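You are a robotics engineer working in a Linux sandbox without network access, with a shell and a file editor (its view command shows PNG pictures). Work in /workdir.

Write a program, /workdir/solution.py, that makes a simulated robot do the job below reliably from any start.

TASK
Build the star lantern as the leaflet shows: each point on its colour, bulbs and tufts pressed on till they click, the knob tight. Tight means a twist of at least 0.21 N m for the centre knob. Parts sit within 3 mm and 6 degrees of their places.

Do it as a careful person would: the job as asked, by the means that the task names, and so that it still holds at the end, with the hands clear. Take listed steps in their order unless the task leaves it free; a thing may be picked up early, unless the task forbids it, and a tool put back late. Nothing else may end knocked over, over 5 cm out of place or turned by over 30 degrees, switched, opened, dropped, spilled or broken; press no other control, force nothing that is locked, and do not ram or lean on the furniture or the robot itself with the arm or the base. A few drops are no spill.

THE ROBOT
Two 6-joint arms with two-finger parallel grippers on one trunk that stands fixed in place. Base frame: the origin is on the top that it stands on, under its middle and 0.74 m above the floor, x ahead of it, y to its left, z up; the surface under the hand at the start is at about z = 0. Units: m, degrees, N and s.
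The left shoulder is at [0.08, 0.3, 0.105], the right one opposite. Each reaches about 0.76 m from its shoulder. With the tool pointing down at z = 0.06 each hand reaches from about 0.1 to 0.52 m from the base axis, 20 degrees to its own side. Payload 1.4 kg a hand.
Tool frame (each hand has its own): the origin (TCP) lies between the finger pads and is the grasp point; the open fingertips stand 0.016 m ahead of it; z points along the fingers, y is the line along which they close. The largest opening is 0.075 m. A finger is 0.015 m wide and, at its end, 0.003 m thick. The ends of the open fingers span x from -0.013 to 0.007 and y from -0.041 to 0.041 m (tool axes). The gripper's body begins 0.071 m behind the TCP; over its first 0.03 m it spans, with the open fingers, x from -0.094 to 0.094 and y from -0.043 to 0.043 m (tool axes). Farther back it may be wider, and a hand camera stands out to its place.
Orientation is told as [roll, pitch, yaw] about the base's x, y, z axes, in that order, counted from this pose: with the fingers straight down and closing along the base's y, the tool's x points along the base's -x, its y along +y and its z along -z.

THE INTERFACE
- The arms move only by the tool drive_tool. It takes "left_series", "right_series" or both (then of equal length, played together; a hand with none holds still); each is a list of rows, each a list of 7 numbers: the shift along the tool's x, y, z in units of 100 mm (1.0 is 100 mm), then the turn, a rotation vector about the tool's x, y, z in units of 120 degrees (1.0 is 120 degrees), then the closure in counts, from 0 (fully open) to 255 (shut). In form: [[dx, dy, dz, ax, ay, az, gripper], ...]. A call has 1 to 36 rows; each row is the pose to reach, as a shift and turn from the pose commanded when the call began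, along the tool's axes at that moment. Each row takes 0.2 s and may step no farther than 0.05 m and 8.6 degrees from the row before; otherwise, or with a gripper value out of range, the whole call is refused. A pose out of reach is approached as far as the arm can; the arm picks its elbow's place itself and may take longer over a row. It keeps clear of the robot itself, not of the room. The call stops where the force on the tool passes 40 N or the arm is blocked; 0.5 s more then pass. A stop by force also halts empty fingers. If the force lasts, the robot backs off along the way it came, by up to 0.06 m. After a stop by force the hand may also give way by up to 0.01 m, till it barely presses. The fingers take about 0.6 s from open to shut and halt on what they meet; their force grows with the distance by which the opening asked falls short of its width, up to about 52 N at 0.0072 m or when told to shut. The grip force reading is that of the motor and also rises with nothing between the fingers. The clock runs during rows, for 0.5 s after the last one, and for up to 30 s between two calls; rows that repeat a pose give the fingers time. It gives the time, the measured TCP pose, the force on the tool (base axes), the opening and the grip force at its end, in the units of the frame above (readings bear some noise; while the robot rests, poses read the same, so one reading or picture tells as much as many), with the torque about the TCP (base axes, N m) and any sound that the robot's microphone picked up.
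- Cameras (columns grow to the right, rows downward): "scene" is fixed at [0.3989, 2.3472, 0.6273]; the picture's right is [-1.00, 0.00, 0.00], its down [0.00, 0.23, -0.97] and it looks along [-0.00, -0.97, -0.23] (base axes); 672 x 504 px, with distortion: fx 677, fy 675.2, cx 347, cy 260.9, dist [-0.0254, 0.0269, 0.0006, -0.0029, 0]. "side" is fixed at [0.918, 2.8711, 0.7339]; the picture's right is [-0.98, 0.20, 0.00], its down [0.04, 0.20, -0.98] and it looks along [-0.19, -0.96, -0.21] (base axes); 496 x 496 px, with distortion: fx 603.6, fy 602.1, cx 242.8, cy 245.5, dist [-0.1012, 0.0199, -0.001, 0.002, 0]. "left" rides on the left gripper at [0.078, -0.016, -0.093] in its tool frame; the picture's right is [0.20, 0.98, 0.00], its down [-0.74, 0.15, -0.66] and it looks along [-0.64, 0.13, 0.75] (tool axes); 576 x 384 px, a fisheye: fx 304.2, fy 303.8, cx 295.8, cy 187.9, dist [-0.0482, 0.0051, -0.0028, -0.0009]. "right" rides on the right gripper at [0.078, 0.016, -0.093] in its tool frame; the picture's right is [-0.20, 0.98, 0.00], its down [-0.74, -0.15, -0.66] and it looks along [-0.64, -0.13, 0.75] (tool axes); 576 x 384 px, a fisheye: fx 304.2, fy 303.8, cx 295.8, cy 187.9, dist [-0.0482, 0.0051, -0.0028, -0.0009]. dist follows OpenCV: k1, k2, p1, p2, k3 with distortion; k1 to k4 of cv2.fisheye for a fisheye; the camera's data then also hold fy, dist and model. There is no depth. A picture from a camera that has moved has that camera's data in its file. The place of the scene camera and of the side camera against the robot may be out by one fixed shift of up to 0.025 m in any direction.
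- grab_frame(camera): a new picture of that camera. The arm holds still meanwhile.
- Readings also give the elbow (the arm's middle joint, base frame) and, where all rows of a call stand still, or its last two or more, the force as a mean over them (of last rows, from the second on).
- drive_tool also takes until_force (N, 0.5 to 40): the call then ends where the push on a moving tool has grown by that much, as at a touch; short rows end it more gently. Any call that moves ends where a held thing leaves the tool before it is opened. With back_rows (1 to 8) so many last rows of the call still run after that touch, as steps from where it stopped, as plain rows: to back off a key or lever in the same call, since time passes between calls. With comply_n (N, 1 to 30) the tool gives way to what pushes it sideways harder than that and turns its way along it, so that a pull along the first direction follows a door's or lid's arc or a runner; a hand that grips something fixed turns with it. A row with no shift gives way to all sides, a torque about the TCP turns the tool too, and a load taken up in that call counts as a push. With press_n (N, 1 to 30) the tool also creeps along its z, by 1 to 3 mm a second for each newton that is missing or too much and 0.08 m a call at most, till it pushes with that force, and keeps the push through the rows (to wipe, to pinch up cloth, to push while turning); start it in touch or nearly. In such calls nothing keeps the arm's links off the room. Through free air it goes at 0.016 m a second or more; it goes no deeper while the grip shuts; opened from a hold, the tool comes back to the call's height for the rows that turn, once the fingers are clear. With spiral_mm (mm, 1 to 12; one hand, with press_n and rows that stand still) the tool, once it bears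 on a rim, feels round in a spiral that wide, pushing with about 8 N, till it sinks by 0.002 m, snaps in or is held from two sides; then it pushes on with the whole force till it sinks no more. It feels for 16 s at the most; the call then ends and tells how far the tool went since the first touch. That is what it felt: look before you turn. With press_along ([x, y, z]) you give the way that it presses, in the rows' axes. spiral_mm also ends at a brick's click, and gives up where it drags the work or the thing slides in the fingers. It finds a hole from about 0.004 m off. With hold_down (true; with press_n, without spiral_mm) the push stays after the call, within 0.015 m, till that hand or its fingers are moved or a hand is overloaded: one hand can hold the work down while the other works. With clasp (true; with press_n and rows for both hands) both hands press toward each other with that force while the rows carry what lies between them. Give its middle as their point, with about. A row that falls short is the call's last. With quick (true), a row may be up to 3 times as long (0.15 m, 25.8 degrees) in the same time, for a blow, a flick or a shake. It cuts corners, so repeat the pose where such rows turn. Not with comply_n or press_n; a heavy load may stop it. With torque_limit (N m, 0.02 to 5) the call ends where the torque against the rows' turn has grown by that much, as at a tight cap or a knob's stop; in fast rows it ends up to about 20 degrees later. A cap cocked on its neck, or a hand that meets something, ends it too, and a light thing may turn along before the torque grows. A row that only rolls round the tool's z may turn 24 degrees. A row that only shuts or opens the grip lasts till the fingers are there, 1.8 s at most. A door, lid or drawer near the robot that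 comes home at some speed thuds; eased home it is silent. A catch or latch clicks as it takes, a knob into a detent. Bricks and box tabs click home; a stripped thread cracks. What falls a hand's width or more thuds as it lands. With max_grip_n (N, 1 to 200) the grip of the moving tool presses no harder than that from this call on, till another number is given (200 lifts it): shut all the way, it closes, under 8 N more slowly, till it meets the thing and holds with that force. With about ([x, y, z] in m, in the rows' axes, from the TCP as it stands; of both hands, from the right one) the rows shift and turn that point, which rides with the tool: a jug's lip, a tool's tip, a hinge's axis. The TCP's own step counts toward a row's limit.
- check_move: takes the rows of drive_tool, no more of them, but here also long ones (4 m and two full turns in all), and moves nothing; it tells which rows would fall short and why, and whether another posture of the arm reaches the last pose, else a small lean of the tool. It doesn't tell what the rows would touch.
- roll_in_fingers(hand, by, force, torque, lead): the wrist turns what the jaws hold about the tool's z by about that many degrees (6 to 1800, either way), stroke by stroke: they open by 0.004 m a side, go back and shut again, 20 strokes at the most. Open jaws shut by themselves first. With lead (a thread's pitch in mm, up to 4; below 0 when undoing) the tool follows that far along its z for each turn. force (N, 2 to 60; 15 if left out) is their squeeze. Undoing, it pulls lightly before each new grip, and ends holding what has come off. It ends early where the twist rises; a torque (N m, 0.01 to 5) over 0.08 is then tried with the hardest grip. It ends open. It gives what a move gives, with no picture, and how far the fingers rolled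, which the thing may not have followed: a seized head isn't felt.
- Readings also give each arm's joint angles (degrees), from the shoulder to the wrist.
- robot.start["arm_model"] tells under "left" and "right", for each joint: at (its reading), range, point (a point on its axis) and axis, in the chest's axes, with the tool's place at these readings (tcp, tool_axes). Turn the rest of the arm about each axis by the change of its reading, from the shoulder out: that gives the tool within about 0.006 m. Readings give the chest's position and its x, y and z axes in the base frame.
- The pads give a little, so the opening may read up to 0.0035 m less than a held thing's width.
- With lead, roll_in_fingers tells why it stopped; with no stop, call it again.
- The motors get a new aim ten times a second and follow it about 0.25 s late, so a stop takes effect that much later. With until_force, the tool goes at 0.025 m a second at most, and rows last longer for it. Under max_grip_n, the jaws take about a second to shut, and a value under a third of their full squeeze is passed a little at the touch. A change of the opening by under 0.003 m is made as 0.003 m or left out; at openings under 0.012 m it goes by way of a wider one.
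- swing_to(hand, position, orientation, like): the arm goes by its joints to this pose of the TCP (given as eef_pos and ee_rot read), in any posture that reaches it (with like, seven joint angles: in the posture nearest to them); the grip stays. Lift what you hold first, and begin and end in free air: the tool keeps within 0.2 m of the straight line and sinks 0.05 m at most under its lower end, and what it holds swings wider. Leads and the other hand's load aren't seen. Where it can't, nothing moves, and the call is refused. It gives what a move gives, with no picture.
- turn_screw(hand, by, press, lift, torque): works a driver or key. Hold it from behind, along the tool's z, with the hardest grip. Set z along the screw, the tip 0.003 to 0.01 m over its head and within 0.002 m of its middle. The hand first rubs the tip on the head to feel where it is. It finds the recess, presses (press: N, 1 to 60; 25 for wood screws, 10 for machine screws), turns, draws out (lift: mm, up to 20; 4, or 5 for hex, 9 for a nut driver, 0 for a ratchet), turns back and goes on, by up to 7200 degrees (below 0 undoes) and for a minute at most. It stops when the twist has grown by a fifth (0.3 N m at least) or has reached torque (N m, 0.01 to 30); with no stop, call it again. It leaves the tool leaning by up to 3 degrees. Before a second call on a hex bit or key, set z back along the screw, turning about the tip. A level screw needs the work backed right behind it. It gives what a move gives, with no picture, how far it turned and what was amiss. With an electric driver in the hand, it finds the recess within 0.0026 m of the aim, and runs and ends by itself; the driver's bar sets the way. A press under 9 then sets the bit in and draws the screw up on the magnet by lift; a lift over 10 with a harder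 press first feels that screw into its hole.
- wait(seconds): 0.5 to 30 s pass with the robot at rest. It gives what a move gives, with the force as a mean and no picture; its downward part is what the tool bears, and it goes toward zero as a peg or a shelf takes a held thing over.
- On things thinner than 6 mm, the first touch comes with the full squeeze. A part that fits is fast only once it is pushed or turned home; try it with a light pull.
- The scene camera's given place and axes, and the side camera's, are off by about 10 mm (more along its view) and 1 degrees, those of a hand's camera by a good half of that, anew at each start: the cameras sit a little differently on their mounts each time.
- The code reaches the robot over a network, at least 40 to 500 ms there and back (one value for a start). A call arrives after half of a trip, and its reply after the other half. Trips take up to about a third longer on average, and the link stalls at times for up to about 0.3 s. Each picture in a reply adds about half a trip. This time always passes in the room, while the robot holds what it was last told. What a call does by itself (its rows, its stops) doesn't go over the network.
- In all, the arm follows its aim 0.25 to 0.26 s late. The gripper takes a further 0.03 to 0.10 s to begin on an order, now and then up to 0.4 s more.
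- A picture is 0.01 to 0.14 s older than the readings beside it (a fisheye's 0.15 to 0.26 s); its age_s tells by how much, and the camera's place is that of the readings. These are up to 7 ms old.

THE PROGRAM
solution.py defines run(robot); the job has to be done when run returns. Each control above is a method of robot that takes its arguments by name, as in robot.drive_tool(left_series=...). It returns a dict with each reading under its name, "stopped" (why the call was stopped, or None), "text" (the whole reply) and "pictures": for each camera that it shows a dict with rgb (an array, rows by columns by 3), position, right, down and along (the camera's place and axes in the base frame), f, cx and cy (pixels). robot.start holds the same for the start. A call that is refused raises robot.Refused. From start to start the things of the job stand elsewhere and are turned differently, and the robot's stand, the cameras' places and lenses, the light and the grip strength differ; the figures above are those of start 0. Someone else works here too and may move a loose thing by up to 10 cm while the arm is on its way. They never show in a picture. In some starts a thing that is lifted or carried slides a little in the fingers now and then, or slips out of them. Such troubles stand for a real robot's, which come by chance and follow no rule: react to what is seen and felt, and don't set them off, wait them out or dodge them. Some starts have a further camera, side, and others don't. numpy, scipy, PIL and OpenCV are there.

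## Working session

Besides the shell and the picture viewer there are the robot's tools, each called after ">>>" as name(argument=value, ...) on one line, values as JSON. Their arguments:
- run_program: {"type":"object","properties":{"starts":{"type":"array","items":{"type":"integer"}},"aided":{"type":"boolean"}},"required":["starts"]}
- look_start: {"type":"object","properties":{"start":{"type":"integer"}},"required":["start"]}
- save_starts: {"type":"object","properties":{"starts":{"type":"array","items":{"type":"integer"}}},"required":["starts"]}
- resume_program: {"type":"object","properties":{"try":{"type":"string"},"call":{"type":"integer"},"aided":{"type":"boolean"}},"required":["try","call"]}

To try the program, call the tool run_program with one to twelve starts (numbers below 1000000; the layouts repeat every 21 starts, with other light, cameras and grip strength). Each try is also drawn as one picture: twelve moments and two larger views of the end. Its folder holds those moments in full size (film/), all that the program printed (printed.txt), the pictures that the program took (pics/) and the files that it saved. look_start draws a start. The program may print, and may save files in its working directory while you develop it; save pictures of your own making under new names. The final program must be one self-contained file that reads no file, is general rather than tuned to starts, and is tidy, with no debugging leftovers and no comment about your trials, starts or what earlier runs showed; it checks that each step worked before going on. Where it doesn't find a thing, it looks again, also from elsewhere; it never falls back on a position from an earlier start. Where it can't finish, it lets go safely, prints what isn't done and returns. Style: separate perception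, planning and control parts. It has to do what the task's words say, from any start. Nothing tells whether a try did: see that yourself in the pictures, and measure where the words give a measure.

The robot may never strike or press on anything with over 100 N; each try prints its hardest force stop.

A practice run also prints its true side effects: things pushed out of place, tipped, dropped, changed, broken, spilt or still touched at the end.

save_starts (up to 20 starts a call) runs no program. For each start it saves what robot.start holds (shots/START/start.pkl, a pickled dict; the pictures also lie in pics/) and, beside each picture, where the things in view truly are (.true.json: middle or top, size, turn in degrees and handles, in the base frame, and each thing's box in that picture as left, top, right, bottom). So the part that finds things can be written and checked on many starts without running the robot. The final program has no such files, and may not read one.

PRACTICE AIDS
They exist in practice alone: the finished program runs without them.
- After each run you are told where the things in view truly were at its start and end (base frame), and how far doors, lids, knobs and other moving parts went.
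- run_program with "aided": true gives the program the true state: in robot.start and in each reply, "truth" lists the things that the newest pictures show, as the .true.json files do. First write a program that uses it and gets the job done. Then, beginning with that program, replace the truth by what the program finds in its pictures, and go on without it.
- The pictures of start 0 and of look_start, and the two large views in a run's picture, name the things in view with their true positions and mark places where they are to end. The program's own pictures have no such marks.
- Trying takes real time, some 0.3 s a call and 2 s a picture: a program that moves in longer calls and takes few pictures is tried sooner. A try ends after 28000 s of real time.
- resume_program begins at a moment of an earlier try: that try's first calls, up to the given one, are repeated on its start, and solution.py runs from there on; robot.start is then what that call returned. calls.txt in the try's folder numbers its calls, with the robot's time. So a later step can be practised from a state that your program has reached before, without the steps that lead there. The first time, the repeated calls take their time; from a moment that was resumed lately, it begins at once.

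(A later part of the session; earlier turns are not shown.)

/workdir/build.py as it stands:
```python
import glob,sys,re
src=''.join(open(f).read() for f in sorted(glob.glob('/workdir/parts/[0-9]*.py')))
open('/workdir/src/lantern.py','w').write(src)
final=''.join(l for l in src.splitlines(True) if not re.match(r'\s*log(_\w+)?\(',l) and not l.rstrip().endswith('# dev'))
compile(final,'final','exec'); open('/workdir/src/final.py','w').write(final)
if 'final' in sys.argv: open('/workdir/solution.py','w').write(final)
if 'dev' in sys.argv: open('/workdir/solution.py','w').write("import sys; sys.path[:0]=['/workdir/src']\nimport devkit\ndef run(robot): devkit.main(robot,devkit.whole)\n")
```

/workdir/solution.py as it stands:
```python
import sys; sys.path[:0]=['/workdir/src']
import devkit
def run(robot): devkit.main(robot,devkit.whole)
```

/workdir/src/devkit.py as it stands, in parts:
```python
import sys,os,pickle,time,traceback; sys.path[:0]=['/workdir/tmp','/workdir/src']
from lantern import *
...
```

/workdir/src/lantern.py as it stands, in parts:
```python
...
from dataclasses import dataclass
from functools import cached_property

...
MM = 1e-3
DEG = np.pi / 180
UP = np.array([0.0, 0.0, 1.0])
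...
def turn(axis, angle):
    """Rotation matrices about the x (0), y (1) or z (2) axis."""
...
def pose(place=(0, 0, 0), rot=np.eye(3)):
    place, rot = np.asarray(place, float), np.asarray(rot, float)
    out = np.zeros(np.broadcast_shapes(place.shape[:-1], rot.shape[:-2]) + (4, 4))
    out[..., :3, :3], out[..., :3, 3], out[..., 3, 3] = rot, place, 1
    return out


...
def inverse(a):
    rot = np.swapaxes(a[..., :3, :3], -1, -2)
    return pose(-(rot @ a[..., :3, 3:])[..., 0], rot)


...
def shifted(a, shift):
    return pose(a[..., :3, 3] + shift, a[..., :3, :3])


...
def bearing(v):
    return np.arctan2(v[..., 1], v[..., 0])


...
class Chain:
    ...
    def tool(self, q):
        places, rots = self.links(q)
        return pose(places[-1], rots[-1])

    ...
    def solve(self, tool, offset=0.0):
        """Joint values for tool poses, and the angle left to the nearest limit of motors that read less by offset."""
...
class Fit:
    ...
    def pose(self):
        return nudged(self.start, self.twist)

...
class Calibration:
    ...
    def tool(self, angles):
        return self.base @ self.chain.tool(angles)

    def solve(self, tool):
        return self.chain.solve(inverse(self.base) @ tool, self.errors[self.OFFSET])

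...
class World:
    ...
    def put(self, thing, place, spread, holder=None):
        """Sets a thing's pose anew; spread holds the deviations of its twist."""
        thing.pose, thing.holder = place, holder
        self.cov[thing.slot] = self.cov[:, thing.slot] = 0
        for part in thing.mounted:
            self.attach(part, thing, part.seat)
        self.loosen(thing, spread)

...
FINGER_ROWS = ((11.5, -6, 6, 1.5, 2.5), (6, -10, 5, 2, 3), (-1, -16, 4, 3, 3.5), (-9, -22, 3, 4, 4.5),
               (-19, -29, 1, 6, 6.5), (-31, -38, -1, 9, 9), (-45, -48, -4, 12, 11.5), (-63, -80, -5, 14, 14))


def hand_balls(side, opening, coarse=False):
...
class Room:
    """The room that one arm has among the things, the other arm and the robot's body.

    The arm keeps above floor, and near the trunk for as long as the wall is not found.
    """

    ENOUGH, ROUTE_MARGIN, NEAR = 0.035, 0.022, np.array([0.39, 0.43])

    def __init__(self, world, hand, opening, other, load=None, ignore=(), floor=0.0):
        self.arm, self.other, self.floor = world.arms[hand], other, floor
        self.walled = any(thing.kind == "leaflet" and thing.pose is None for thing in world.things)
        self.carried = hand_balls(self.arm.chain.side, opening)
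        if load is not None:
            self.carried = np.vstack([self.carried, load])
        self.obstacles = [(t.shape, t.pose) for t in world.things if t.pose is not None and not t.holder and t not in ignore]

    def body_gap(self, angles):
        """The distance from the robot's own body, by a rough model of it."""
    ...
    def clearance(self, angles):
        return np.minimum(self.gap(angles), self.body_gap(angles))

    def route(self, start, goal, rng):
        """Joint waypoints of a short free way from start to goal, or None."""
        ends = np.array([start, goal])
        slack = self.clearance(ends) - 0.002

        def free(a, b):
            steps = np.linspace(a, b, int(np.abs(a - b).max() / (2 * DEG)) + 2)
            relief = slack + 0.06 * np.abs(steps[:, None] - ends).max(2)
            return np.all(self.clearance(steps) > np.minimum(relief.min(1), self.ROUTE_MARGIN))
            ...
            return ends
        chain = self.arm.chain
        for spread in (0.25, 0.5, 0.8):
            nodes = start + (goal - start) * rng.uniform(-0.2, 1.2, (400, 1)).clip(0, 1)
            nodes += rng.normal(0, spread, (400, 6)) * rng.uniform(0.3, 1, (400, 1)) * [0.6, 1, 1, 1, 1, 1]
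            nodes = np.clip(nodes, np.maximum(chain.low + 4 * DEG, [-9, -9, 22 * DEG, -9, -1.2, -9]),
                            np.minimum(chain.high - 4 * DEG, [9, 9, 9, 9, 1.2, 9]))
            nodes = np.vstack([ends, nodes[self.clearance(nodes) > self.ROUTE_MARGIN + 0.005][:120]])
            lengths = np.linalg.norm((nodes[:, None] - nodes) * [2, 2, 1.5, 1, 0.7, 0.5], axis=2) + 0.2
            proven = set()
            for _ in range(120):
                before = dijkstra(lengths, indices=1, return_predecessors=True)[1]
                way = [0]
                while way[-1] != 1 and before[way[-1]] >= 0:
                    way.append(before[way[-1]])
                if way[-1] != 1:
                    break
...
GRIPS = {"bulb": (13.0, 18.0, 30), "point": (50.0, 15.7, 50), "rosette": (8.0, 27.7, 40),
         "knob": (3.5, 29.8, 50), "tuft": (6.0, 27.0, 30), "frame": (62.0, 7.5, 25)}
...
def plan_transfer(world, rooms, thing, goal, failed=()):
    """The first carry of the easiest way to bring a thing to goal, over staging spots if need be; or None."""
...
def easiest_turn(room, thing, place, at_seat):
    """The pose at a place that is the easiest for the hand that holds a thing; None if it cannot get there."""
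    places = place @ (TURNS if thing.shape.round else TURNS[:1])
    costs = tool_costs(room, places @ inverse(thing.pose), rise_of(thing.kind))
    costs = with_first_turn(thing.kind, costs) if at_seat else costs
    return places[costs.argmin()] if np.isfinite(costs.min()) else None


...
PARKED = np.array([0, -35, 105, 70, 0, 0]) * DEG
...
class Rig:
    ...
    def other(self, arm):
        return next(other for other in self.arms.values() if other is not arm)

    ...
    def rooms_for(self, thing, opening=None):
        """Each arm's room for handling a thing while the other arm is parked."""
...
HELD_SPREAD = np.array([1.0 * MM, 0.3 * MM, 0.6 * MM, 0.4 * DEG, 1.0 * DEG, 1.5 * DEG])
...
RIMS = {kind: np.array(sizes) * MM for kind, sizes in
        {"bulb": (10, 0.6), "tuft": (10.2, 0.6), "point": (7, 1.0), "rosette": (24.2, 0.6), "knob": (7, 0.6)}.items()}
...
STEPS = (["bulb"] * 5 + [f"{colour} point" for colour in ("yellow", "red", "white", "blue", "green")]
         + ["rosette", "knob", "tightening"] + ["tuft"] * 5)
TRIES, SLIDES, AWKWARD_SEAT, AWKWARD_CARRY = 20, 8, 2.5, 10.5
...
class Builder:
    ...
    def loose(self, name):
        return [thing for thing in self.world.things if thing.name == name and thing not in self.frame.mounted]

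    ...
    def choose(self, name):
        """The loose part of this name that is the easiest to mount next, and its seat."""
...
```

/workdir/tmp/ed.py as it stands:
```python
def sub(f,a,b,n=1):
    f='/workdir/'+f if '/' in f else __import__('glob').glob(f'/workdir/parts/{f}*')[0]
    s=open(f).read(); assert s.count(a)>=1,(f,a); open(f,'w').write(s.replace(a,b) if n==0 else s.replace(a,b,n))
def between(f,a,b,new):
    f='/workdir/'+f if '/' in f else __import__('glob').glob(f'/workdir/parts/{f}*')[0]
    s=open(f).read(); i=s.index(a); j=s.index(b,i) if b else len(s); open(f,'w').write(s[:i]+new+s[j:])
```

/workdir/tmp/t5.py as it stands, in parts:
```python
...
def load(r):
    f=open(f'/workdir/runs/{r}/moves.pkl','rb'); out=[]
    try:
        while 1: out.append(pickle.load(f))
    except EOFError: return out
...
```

```bash
cd /workdir && awk '/== rosette/{p=1} p' runs/032_start32/log.txt | grep -v "trim\|point good1\|frame good1" | head -50 | cut -c1-125; grep -n "bulb is not where" -B14 -A8 runs/032_start25/log.txt | cut -c1-125
```

```text
  == rosette left cost 1.40 pitch 35 [ 0.18 -0.21]  @476
   fit #478 rosette good1 m0.96 t0.98 n92 [-0.03  2.73 -0.01 -0.12 -0.52 -0.16]
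   fit #480 rosette good1 m0.96 t0.96 n90 [ 0.8   1.74 -3.2  -0.1  -0.41 -0.12]
   fit #482 rosette good1 m0.94 t0.83 n90 [-1.38  1.   -4.23 -0.38  2.36 -0.72]
  miss 3.03 
   fit #496 rosette good1 m0.91 t0.88 n89 [-1.03  1.08 -3.96 -0.17  1.13 -0.46]
  miss 0.88 
   fit #498 rosette good1 m0.91 t0.75 n81 [-0.41  1.15 -4.12 -0.19  0.31 -0.25]
  grip off [ 0.48  0.82  0.19  0.38  0.5  -0.77] 
  opening 0.0266 37.40 
   fit #501 rosette good1 m0.91 t0.83 n81 [ 0.13  1.01 -4.11 -0.08 -1.08  0.03]
  held [-0.95  0.08  0.47 -0.74 -0.52 -0.27] 
  STOP stopped in row 11 (left hand): the held thing left the tool; the commanded pose is now the measured one 
  !! TROUBLE stopped in row 11 (left hand): the held thing left the tool; the commanded pose is now the measured one @503
   TRUTH centre rosette [0.313, -0.074, 0.009] -118.0 tilt 0 [0.0, 0.018]
   find rosette 3 views [array([ 0.31, -0.07])] True
  == rosette left cost 0.60 pitch 20 [ 0.31 -0.07]  @512
   fit #514 rosette good1 m0.92 t0.92 n92 [ 0.22  1.1  -0.55 -0.47 -0.33  0.12]
   fit #516 rosette good1 m0.99 t0.97 n77 [-0.65  0.4  -1.37 -0.39 -0.52  0.01]
   fit #518 rosette good1 m0.96 t0.88 n69 [-0.16  0.73 -1.85 -0.19 -0.67 -0.05]
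  miss 1.43 
   fit #523 rosette good1 m0.99 t0.90 n68 [ 0.3   0.38 -1.69 -0.2  -0.7   0.07]
  miss 0.68 
   fit #525 rosette good1 m0.90 t0.88 n62 [ 0.3   0.01 -1.67 -0.26 -0.92  0.21]
  grip off [0.19 0.09 2.21 0.25 0.42 0.5 ] 
  opening 0.0268 38.80 
   fit #528 rosette good1 m0.89 t0.90 n81 [-0.    0.19 -1.82  0.13 -0.07 -0.08]
  held [ 0.62 -0.01  2.11 -0.06 -0.41  0.55] 
   fit #530 rosette good1 m0.90 t0.87 n81 [-0.02  0.2  -1.82  0.15 -0.03 -0.16]
  seat rosette [ 0.88 -0.83 29.16 -0.26 -0.31 -0.  ]
   fit #532 rosette good1 m0.90 t0.88 n81 [-0.02  0.21 -1.8   0.14 -0.09 -0.14]
  miss 2.11 
   fit #543 rosette good1 m0.91 t0.87 n81 [-0.02  0.22 -1.73  0.07 -0.05 -0.16]
  miss 0.67 
   fit #545 rosette good1 m0.89 t0.87 n81 [-0.02  0.22 -1.71  0.06 -0.03 -0.17]
  miss 0.41 
  dipped rosette [ 0.22  0.59 21.64  0.44  0.72 -0.  ]
  seat rosette [ 0.75  0.42 15.    0.46  1.58 -0.  ]
   fit #552 rosette good1 m0.91 t0.95 n98 [  1.92 -13.     6.52  -1.02  -0.12  -0.54]
  seat rosette [-10.58  -1.03  14.52   0.43   1.54  -0.  ]
  released True 
  !! TROUBLE the rosette sits askew @552
  == rosette left cost 2.20 pitch 20 [0.47 0.15]  @554
   fit #556 rosette good1 m0.92 t0.92 n98 [ 0.25 -7.6  16.03 -1.2  -0.49 -0.51]
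   fit #558 rosette good1 m0.95 t0.97 n91 [ 0.65 -6.16 16.34 -0.84  1.3  -1.53]
   fit #560 rosette good1 m0.94 t0.94 n87 [-0.4  -5.27 17.05 -0.24 -3.31  1.01]
  miss 1.75 
   fit #564 rosette good1 m0.89 t0.94 n89 [ 0.11 -3.99 17.48 -0.53 -1.48  0.13]
  miss 0.33 
   fit #566 rosette good1 m0.89 t0.98 n81 [ 0.19 -3.51 17.52 -0.68 -0.49 -0.54]
146-  pressed 10 0 [-1.6, -0.6, 7.7] 
147-  pressed 16 0 [0.7, -0.4, 14.8] 
148-    heard: snap @162
149-  STOP stopped in row 4 (right hand): the arm was blocked; the commanded pose is now the measured one 
150-  pressed 22 1 [1.7, 1.4, 1.4] 
151-  seat bulb [-0.02 -0.58  0.48  0.06  0.87 -0.  ]
152-   fit #168 frame good1 m0.88 t0.94 n774 [-0.56 -0.04 -0.07  0.01 -0.07 -0.02]
153-   fit #168 bulb good1 m0.96 t0.69 n46 [ 0.17  1.07 -2.42 -0.68  0.53  0.16]
154-checkpoint 168 left 15 cpu 49
155-  == bulb left cost 2.20 pitch 10 [0.11 0.14]  @169
156-   fit #171 frame good1 m0.92 t0.96 n350 [ 0.65  1.37 -0.38 -0.11  0.05  0.07]
157-   fit #171 bulb good0 m0.36 t0.09 n47 [ 7.43 -0.17 -4.94 -0.06 -0.38 -0.41]
158-   fit #173 bulb good0 m0.44 t0.36 n45 [ 1.1   0.41 -0.32  0.18  0.22 -0.18]
159-   fit #175 bulb good0 m0.38 t0.09 n45 [-3.01  1.34  8.4  -0.05  0.12  0.23]
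160:  !! TROUBLE the bulb is not where it was @175
161-   fit #179 frame good1 m0.87 t0.97 n889 [-0.71  1.24  0.2  -0.08 -0.   -0.1 ]
162-   fit #181 frame good1 m0.90 t0.92 n459 [-1.26 -0.72 -0.93  0.05 -0.17  0.08]
163-   find bulb 3 views [array([0.14, 0.18]), array([0.17, 0.21])] True
164-  == bulb left cost 2.20 pitch 10 [0.17 0.21]  @184
165-   fit #186 frame good1 m0.88 t0.98 n472 [-0.72  0.68 -0.18 -0.06 -0.07 -0.04]
166-   fit #186 bulb good1 m1.00 t0.96 n44 [ 0.5  -0.31  0.86 -0.26 -0.19 -0.49]
167-   fit #188 frame good1 m0.84 t0.97 n327 [ 1.2  -0.35  0.48  0.04  0.12  0.01]
168-   fit #188 bulb good1 m0.98 t0.95 n47 [ 0.51  0.05  0.33 -0.77  0.48 -0.46]
```

```bash
cd /workdir
cd tmp && python - <<'E'
from ed import *
between('50','    def route(',None,'''    def any_nodes(self, start, goal, spread, rng):
        """Joint values scattered round the straight way."""
        chain = self.arm.chain
        nodes = start + (goal - start) * rng.uniform(-0.2, 1.2, (400, 1)).clip(0, 1)
        nodes += rng.normal(0, spread, (400, 6)) * rng.uniform(0.3, 1, (400, 1)) * [0.6, 1, 1, 1, 1, 1]
        return np.clip(nodes, np.maximum(chain.low + 6 * DEG, [-9, -9, 28 * DEG, -9, -1.2, -9]),
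                       np.minimum(chain.high - 6 * DEG, [9, 9, 9, 9, 1.2, 9]))

    def level_nodes(self, start, goal, rng):
        """Joint values round the straight way at which the tool leans as at the goal, and is not much higher."""
        chain = self.arm.chain
        ends, tools = chain.tool(np.array([start, goal])), chain.tool(self.any_nodes(start, goal, 0.4, rng).repeat(3, 0))
        tools[:, 2, 3] = rng.uniform(ends[:, 2, 3].min(), ends[:, 2, 3].max() + 0.06, len(tools))
        tools[:, :3, :3] = turn(2, bearing(tools[:, :3, 1]) - bearing(ends[1, :3, 1])) @ ends[1, :3, :3]
        nodes, margins = chain.solve(tools)
        return nodes[margins > 2 * DEG]

    def route(self, start, goal, rng):
        """Joint waypoints of a short free way from start to goal, or None. A load stays level if it can."""
        ends = np.array([start, goal])
        slack, ups = self.clearance(ends) - 0.002, self.arm.chain.tool(ends)[:, 2, :3]

        def free(a, b, lean):
            steps = np.linspace(a, b, int(np.abs(a - b).max() / (2 * DEG)) + 2)
            if np.linalg.norm(self.arm.chain.tool(steps)[:, 2, :3] - ups[1], axis=1).max() > np.linalg.norm(ups[0] - ups[1]) + lean:
                return False
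            relief = slack + 0.06 * np.abs(steps[:, None] - ends).max(2)
            return np.all(self.clearance(steps) > np.minimum(relief.min(1), self.margin))

        for spread, lean in [(None, 10 * DEG), (None, 20 * DEG)] * self.laden + [(0.25, np.inf), (0.5, np.inf), (0.8, np.inf)]:
            if free(start, goal, lean):
                return ends
            nodes = self.any_nodes(start, goal, spread, rng) if spread else self.level_nodes(start, goal, rng)
            nodes = np.vstack([ends, nodes[self.clearance(nodes) > self.margin + 0.005][:120]])
            way = shortest_way(nodes, partial(free, lean=lean))
            if way is not None:
                return way
        return None


def shortest_way(nodes, free):
    """The shortest chain of joint values from the first node to the second whose every step is free; or None."""
    lengths = np.linalg.norm((nodes[:, None] - nodes) * JOINT_EFFORT, axis=2) ** 1.1 + 0.1
    proven = set()
    for _ in range(120):
        before = dijkstra(lengths, indices=1, return_predecessors=True)[1]
        way = [0]
        while way[-1] != 1 and before[way[-1]] >= 0:
            way.append(before[way[-1]])
        if way[-1] != 1:
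            break
        for a, b in sorted(set(itertools.pairwise(way)) - proven):
            if not free(nodes[a], nodes[b]):
                lengths[a, b] = lengths[b, a] = 0
                break
            proven.add((a, b))
        else:
            return nodes[way]
    return None
''')
sub('50','ENOUGH, ROUTE_MARGIN, NEAR = 0.035, 0.022, np.array([0.39, 0.43])','ENOUGH, NEAR = 0.035, np.array([0.39, 0.43])')
sub('50','''        if load is not None:
''','''        self.laden, self.margin = load is not None, 0.022 if load is None else 0.017
        if self.laden:
''')
sub('50','''(-63, -80, -5, 14, 14))
''','''(-63, -80, -5, 14, 14))
JOINT_EFFORT = np.array([2, 2, 1.5, 1, 0.7, 0.5])
''')
sub('52','[2, 2, 1.5, 1, 0.7, 0.5]','JOINT_EFFORT')
sub('10','import cached_property','import cached_property, partial')
E
cat > t7.py <<'E'
import sys; sys.path[:0]=['/workdir/src','/workdir/tmp']
from devkit import *
import glob
for run in sys.argv[1:]:
  for f in sorted(glob.glob(f'/workdir/runs/{run}/ck*.pkl'),key=lambda f:int(f.split('ck')[-1][:-4])):
    B,c=pickle.load(open(f,'rb')); rig=B.rig; W=B.world
    if not B.steps or B.steps[0]=='tightening': continue
    name=B.steps[0]
    if all(t.pose is None for t in B.loose(name)): continue
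    part,seat=B.choose(name); goal=B.frame.pose@seat; tr=plan_transfer(W,rig.rooms_for(part),part,goal)
    if tr is None: continue
    arm=rig.arms[tr.hand]; o=rig.other(arm); o.motors=o.links=PARKED
    tools=np.array([shifted(part.pose@tr.grip,UP*.06*s) for s in (1,.75,.5,.25)]); q,m=arm.calibration.solve(tools); start=q[(m>0).argmax()]
    arm.opening=GRIPS[part.kind][1]*MM
    W.put(part,inverse(tr.grip),HELD_SPREAD,arm.hand)
    place=easiest_turn(rig.rooms_for(part)[arm.hand],part,goal if tr.staging is None else tr.staging,tr.staging is None)
    h=.03 if tr.staging is not None else .056 if part.kind=='point' else RIMS[part.kind][0]+.005
    room=rig.room(arm); q,m=arm.calibration.solve(np.array([shifted(place@tr.grip,UP*(h+x)) for x in (.04,.025,.012,0)])); q=q[(m>DEG)&(room.body_gap(q)>0)]
    t0=time.time(); r=room.route(start,q[0],rig.rng)
    if r is None: print(name,'NONE'); continue
    p=arm.calibration.tool(np.vstack([np.linspace(a,b,20) for a,b in zip(r,r[1:])]))@part.pose
    print(f'{name[:5]} n{len(r)} lean{np.arccos(p[:,2,2].min().clip(-1,1))/DEG:.0f} z{p[:,2,3].max()*1000:.0f} L{np.linalg.norm(np.diff(p[:,:3,3],axis=0),axis=1).sum():.2f} {time.time()-t0:.1f}s',end=' | ')
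  print()
E
cd .. && python build.py && python tmp/t7.py 032_start25 032_start31 032_start37
```

```text
bulb n2 lean2 z95 L0.47 0.0s | bulb n2 lean2 z106 L0.59 0.0s | bulb n2 lean0 z75 L0.36 0.0s | bulb n2 lean0 z90 L0.34 0.0s | bulb n2 lean1 z141 L0.45 0.0s | yello n2 lean8 z102 L0.20 0.0s | red p n3 lean5 z129 L0.28 0.3s | white n2 lean0 z102 L0.45 0.0s | blue  n2 lean4 z102 L0.24 0.0s | green n2 lean0 z124 L0.38 0.0s | roset n2 lean0 z123 L0.52 0.0s | 
bulb n4 lean1 z88 L0.50 0.3s | bulb n5 lean1 z127 L0.53 0.5s | bulb n2 lean0 z69 L0.27 0.0s | bulb n2 lean0 z69 L0.38 0.0s | bulb n2 lean4 z69 L0.44 0.0s | yello n2 lean3 z102 L0.19 0.0s | red p n2 lean1 z102 L0.24 0.0s | white n2 lean0 z106 L0.49 0.0s | blue  n2 lean3 z104 L0.26 0.0s | green n4 lean37 z193 L0.67 8.1s | roset n2 lean1 z147 L0.57 0.0s | 
bulb n2 lean1 z107 L0.29 0.0s | bulb n2 lean0 z105 L0.30 0.0s | bulb n2 lean0 z91 L0.23 0.0s | bulb n2 lean0 z69 L0.33 0.0s | bulb n3 lean0 z107 L0.44 0.2s | yello n2 lean2 z102 L0.17 0.0s | white n2 lean2 z103 L0.41 0.0s | blue  n2 lean0 z103 L0.61 0.0s | green n3 lean0 z94 L0.46 0.4s | roset n2 lean6 z130 L0.48 0.0s | knob n2 lean1 z123 L0.49 0.0s | tuft n3 lean1 z83 L0.35 0.3s | tuft n3 lean0 z82 L0.27 0.3s | tuft n2 lean0 z67 L0.26 0.0s | tuft n4 lean0 z99 L0.40 0.8s | tuft n4 lean0 z119 L0.36 0.3s | 
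```

```bash
cd /workdir && wc -l parts/*.py
```

```text
   145 parts/10_geometry.py
   256 parts/20_shapes.py
   107 parts/30_vision.py
   413 parts/40_world.py
   138 parts/45_search.py
   155 parts/50_room.py
    40 parts/52_views.py
   159 parts/55_grips.py
    70 parts/57_reach.py
   202 parts/60_control.py
    81 parts/65_rig.py
   135 parts/67_survey.py
   282 parts/68_skills.py
   189 parts/70_task.py
  2372 total
```

```bash
cd /workdir && cat parts/70_task.py parts/67_survey.py
```

```text
# =============================================================================
# The job
# =============================================================================

STEPS = (["bulb"] * 5 + [f"{colour} point" for colour in ("yellow", "red", "white", "blue", "green")]
         + ["rosette", "knob", "tightening"] + ["tuft"] * 5)
TRIES, SLIDES, AWKWARD_SEAT, AWKWARD_CARRY = 20, 8, 2.5, 10.5


def kit():
    things = [Thing("frame", frame_shape()), Thing("leaflet", leaflet_shape()), Thing("block", block_shape())]
    things += [Thing("point", point_shape(colour), colour) for colour in ARM_COLOURS]
    things += [Thing("rosette", rosette_shape()), Thing("knob", knob_shape())]
    return things + [Thing(kind, shape) for kind, shape in (("tuft", tuft_shape()), ("bulb", bulb_shape())) for _ in range(5)]


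class Builder:
    """Takes the leaflet's steps in their order, and each again after a trouble."""

    def __init__(self, rig):
        self.rig, self.world, self.frame, self.hands = rig, rig.world, rig.frame, Hands(rig)
        self.steps, self.twists = list(STEPS), []
        self.part = self.seat = self.plan = None
        self.failed, self.last_seen, self.slides_left = [], {}, SLIDES

    def loose(self, name):
        return [thing for thing in self.world.things if thing.name == name and thing not in self.frame.mounted]

    def free_seats(self, name):
        used = [part.seat[:2, 3] for part in self.frame.mounted if part.name == name]
        return [seat for seat in SEATS[name] if all(np.linalg.norm(seat[:2, 3] - other) > 0.01 for other in used)]

    def choose(self, name):
        """The loose part of this name that is the easiest to mount next, and its seat."""
        parts, seats = [thing for thing in self.loose(name) if thing.pose is not None], self.free_seats(name)

        def costs(thing, place):
            return np.array([grip_costs(room, thing.kind, place).min(1) for room in self.rig.rooms_for(thing).values()])

        sources = np.array([costs(part, part.pose) for part in parts])
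        targets = np.array([costs(parts[0], self.frame.pose @ seat) for seat in seats])
        table = (sources[:, None] + targets).min((2, 3)).clip(None, 50)
        order = min(itertools.permutations(range(len(seats)), len(parts)), key=lambda o: (table[range(len(o)), o] ** 2).sum())
        first = table[range(len(order)), order].argmin()
        return parts[first], seats[order[first]]

    def locate(self, name):
        """Looks for the frame and for the loose parts of a name, if they are not known."""
        for kind in dict.fromkeys(("frame", name)):
            things = self.loose(kind)
            unknown = [thing for thing in things if thing.pose is None]
            if unknown and (kind in self.last_seen or unknown == things):
                look_for(self.rig, unknown, self.last_seen.pop(kind, None))

    def take_arm(self, hand):
        """The arm that is to work, once the other one is out of its way."""
        self.rig.park(self.rig.other(self.rig.arms[hand]))
        return self.rig.arms[hand]

    def lose(self, thing):
        """Gives up the place of a thing, to look for it round there."""
        self.last_seen[thing.name] = (self.rig.arms[thing.holder].tool if thing.holder else thing.pose)[:3, 3]
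        for other in self.loose(thing.name) if thing.kind == "bulb" and not thing.holder else [thing]:
            self.world.forget(other)

    def shift_frame(self, band):
        """Slides the frame toward a band of distances from an arm, if there is room; returns whether it did."""
        shift = plan_frame_shift(self.world, self.frame, band) if self.slides_left else None
        handle = [self.frame, *(part for part in self.frame.mounted if part.kind in ("rosette", "knob"))][-1]
        plan = None if shift is None else plan_slide(self.rig.rooms_for(handle), handle.kind, handle.pose, shift)
        if plan:
            log("== slide", plan[0], self.frame.pose[:2, 3], shift * 1000)
            self.slides_left -= 1
            self.hands.slide_frame(self.take_arm(plan[0]), handle, plan[1], shift)
            self.lose(self.frame)
        return plan is not None

    def bring_point_nearer(self, point):
        """Draws a far point toward an arm if there is room; returns whether it did."""
        places = nearer_places(self.world, self.rig.rooms_for(point), point)
        plan = plan_draw(places, self.rig.rooms_for(point, opening=2 * MM), point)
        if plan:
            log("== draw", plan[0], point.pose[:2, 3], plan[3] * 1000)
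            self.hands.draw(self.take_arm(plan[0]), point, *plan[1:])
        return plan is not None

    def fetch(self, name):
        """Picks up the next part of a name, unless something has first to be brought nearer."""
        self.part, self.seat = self.choose(name)
        rooms, goal, self.plan = self.rig.rooms_for(self.part), self.frame.pose @ self.seat, None
        awkward = min(grip_costs(room, self.part.kind, goal).min() for room in rooms.values()) > AWKWARD_SEAT
        if self.shift_frame(BEST_REACH if awkward or len(self.failed) > 2 else FAIR_REACH):
            return
        self.plan = plan_transfer(self.world, rooms, self.part, goal, self.failed)
        if self.part.kind == "point" and (self.plan is None or self.plan.cost > AWKWARD_CARRY + 2 * len(self.failed)):
            if self.bring_point_nearer(self.part):
                return
        if self.plan is None:
            raise Trouble(f"the {name} is out of reach")
        arm = self.take_arm(self.plan.hand)
        log("==", name, arm.hand, "cost", round(self.plan.cost, 1), "pitch", round(self.plan.pitch / DEG), self.part.pose[:2, 3], "" if self.plan.staging is None else self.plan.staging[:2, 3])
        self.hands.pick(arm, self.part, self.plan.grip)

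    def deliver(self):
        """Takes the held part to its seat; to the table instead if it is to be gripped anew."""
        part, staging = self.part, self.plan.staging
        arm = self.take_arm(part.holder)
        target = self.frame.pose @ self.seat if staging is None else staging
        place = easiest_turn(self.rig.rooms_for(part)[arm.hand], part, target, staging is None)
        if place is None or self.failed.count(self.plan) > 1 + (part.kind == "bulb"):
            self.put_away(arm, part)
        elif staging is None:
            self.hands.mount(arm, part, inverse(self.frame.pose) @ place)
        else:
            self.hands.set_down(arm, part, place)

    def put_away(self, arm, part):
        place = easiest_spot(self.world, self.rig.rooms_for(part)[arm.hand], part)
        if place is None:
            raise Trouble(f"there is no place to put the {part.name} down")
        self.hands.set_down(arm, part, place)

    def tighten(self):
        knob = next(part for part in self.frame.mounted if part.kind == "knob")
        self.plan = plan_stroke(self.rig.rooms_for(knob), knob, self.failed)
        if self.plan is None:
            raise Trouble("no hand can turn the knob")
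        log("== tighten", self.plan.hand, np.array([self.plan.pitch, self.plan.heading, self.plan.sweep]) / DEG)
        self.hands.tighten(self.take_arm(self.plan.hand), knob, self.plan, self.twists)

    def recover(self, trouble):
        """Gets the hands clear and gives up the places of things that have gone."""
        log("!! TROUBLE", trouble)
        gone = [trouble.thing] if isinstance(trouble, Missing) else []
        if not gone:
            self.failed.append(self.plan)
        for arm in self.rig.arms.values():
            if np.abs(arm.angles - PARKED).max() > 8 * DEG:
                gone += filter(None, [self.hands.back_off(arm)])
        for thing in gone:
            self.lose(thing)

    def take_step(self, name):
        left = len(self.loose(name))
        self.failed, self.plan = [], None
        for _ in range(TRIES):
            try:
                self.locate(name)
                if name == "tightening":
                    return self.tighten()
                if self.part and self.part.holder:
                    self.deliver()
                else:
                    self.fetch(name)
            except Trouble as trouble:
                self.recover(trouble)
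            if len(self.loose(name)) < left:
                return None
        raise Trouble(f"the {name} fails again and again")

    def build(self):
        while self.steps:
            self.take_step(self.steps[0])
            self.steps.pop(0)
            log_step(self)

    def let_go(self):
        """Puts down what a hand still holds and takes both hands away from the work."""
        for arm in self.rig.arms.values():
            with suppress(Trouble, self.rig.robot.Refused):
                if self.rig.held(arm):
                    self.put_away(arm, self.rig.held(arm))
            with suppress(Trouble, self.rig.robot.Refused):
                self.rig.park(arm)


def run(robot):
    builder = Builder(Rig(robot, World(kit())))
    try:
        look_round(builder.rig)
        builder.build()
    except (Trouble, robot.Refused) as trouble:
        print(f"Giving up: {trouble}. Not done: {', '.join(builder.steps)}.")
    else:
        print("The lantern is built.")
    finally:
        builder.let_go()


# =============================================================================
# Looking round
# =============================================================================

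class Survey:
    """Finds things by looking where the table has not been seen well yet."""

    def __init__(self, rig, area=AREA):
        self.rig, self.world, self.area = rig, rig.world, area
        self.cells = table_grid((area[0][1] - area[0][0]) / 28, area) + UP * 0.02
        self.seen = np.zeros(len(self.cells))
        self.views, self.doubts = [], 0

    def take(self, arm):
        """Takes a picture; it also has to show the frame at its place, once that is known."""
        view, frame = arm.view(), self.rig.frame
        self.views = self.views[-23:] + [view]
        self.seen = np.maximum(self.seen, sight(self.world, view, self.world.camera(view), self.cells))
        if frame.pose is not None:
            agreed, refused = confirm(self.world, [view], frame)
            self.doubts = 0 if agreed else self.doubts + (refused > 0)
            if self.doubts > 1:
                raise Missing(frame)
        return view

    def interest(self):
        """How much each cell is worth a look: nothing behind the wall, under the frame or out of reach."""
        worth = ~taken(self.world, self.cells, [t for t in self.world.things if t.kind not in ("frame", "leaflet")])
        worth &= np.hypot(self.cells[:, 0] - 0.06, np.abs(self.cells[:, 1]) - 0.3) < 0.85
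        if self.rig.leaflet.pose is not None:
            worth &= apply(inverse(self.rig.leaflet.pose), self.cells)[:, 0] < 0.2
        centre = (0.4, 0.1) if self.rig.frame.pose is None else self.rig.frame.pose[:2, 3]
        return worth * np.clip((0.7 - np.linalg.norm(self.cells[:, :2] - centre, axis=1)) / 0.2, 0.05, 1)

    def explore(self, arms):
        """Takes the one picture that shows the most that is new."""
        offers, interest = [], self.interest()
        for arm in arms:
            angles, cameras = lookouts(self.rig.room(arm, SEARCH_FLOOR), self.rig.rng)
            gains = (sight(self.world, self.rig.samples[arm.hand], cameras[:250], self.cells) - self.seen).clip(0) @ interest
            gains /= effort(arm.angles, angles[:250])
            offers.append((gains.max(initial=0), arm, angles[np.argsort(-gains)]))
        _, arm, choices = max(offers, key=lambda offer: offer[0])
        with suppress(Trouble):
            self.rig.go(arm, choices, SEARCH_FLOOR)
        return self.take(arm)

    def find_large(self, thing, arms, tries):
        """Looks for the frame or the leaflet, in one picture after another."""
        for view in self.views[::-1] + [None] * tries:
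            if find(self.world, [view or self.explore(arms)], [thing], self.area):
                return True
            if view is None and (self.interest() @ (self.seen > 0.2)) > 0.9 * self.interest().sum():
                self.seen *= 0.3
        return False

    def find_small(self, things, arms, batches):
        """Looks for the parts, with more pictures for as long as one is missing."""
        for count in batches:
            for _ in range(count):
                self.explore(arms)
            for name in dict.fromkeys(thing.name for thing in things):
                find(self.world, self.views, [thing for thing in things if thing.name == name], self.area)
            if all(thing.pose is not None for thing in things):
                return True
            self.seen *= 0.5
        return False

    def calibrate(self, arm, count):
        """Learns an arm's errors from pictures of the frame taken in different postures."""
        for _ in range(count):
            self.rig.face(arm, self.rig.frame, self.rig.samples[arm.hand])
            self.take(arm)
        self.rig.go(arm, [PARKED], SEARCH_FLOOR)


def place_block(rig):
    """The block lies under the row of bulbs."""
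    row = np.array([t.pose[:2, 3] for t in rig.world.things if t.kind == "bulb" and t.pose is not None and t.seat is None])
    if len(row) > 1:
        direction = np.linalg.svd(row - row.mean(0))[2][0]
        rig.world.put(rig.block, flat_pose(*row.mean(0), bearing(direction)), np.zeros(6))


def find_all(rig, survey):
    world, arms = rig.world, list(rig.arms.values())
    for thing in (rig.frame, rig.leaflet):
        if not survey.find_large(thing, arms, 24):
            raise Trouble(f"the {thing.name} is not to be seen")
    for arm in arms:
        survey.calibrate(arm, 5)
    world.loosen(rig.leaflet, NEW_SPREAD)
    confirm(world, survey.views, rig.leaflet)
    survey.find_small([thing for thing in world.things if thing.name in SEATS], arms, (9, 5, 5, 5, 5))
    place_block(rig)
    for thing in world.things:
        thing.home = None if thing.pose is None else thing.pose[:3, 3]


def look_round(rig):
    """Calibrates both arms and finds all things; begins anew if the frame is moved meanwhile."""
    survey = Survey(rig)
    for arm in rig.arms.values():
        rig.samples[arm.hand] = survey.take(arm)
        rig.world.fit_mount(rig.samples[arm.hand])
    for arm in rig.arms.values():
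        arm.travel([arm.angles, PARKED])
    for _ in range(3):
        with suppress(Missing):
            return find_all(rig, survey)
        log("!! frame moved in survey")
        survey = Survey(rig)
        for thing in rig.world.things:
            if thing is not rig.leaflet:
                rig.world.forget(thing)
    return find_all(rig, survey)


def look_for(rig, things, near=None):
    """Finds things of one kind anew: first round a place, then on the whole table."""
    arms = list(rig.arms.values())
    for area in ([near[:2, None] + [-0.14, 0.14]] if near is not None else []) + [AREA]:
        survey = Survey(rig, area)
        if things[0] is rig.frame:
            found = survey.find_large(rig.frame, arms, 10)
        else:
            found = survey.find_small(things, arms, (12, 8, 8) if area is AREA else (3, 3))
        if found:
            break
    if things[0].kind == "bulb":
        place_block(rig)
    if all(thing.pose is None for thing in things):
        raise Trouble(f"the {things[0].name} is not to be seen")
```

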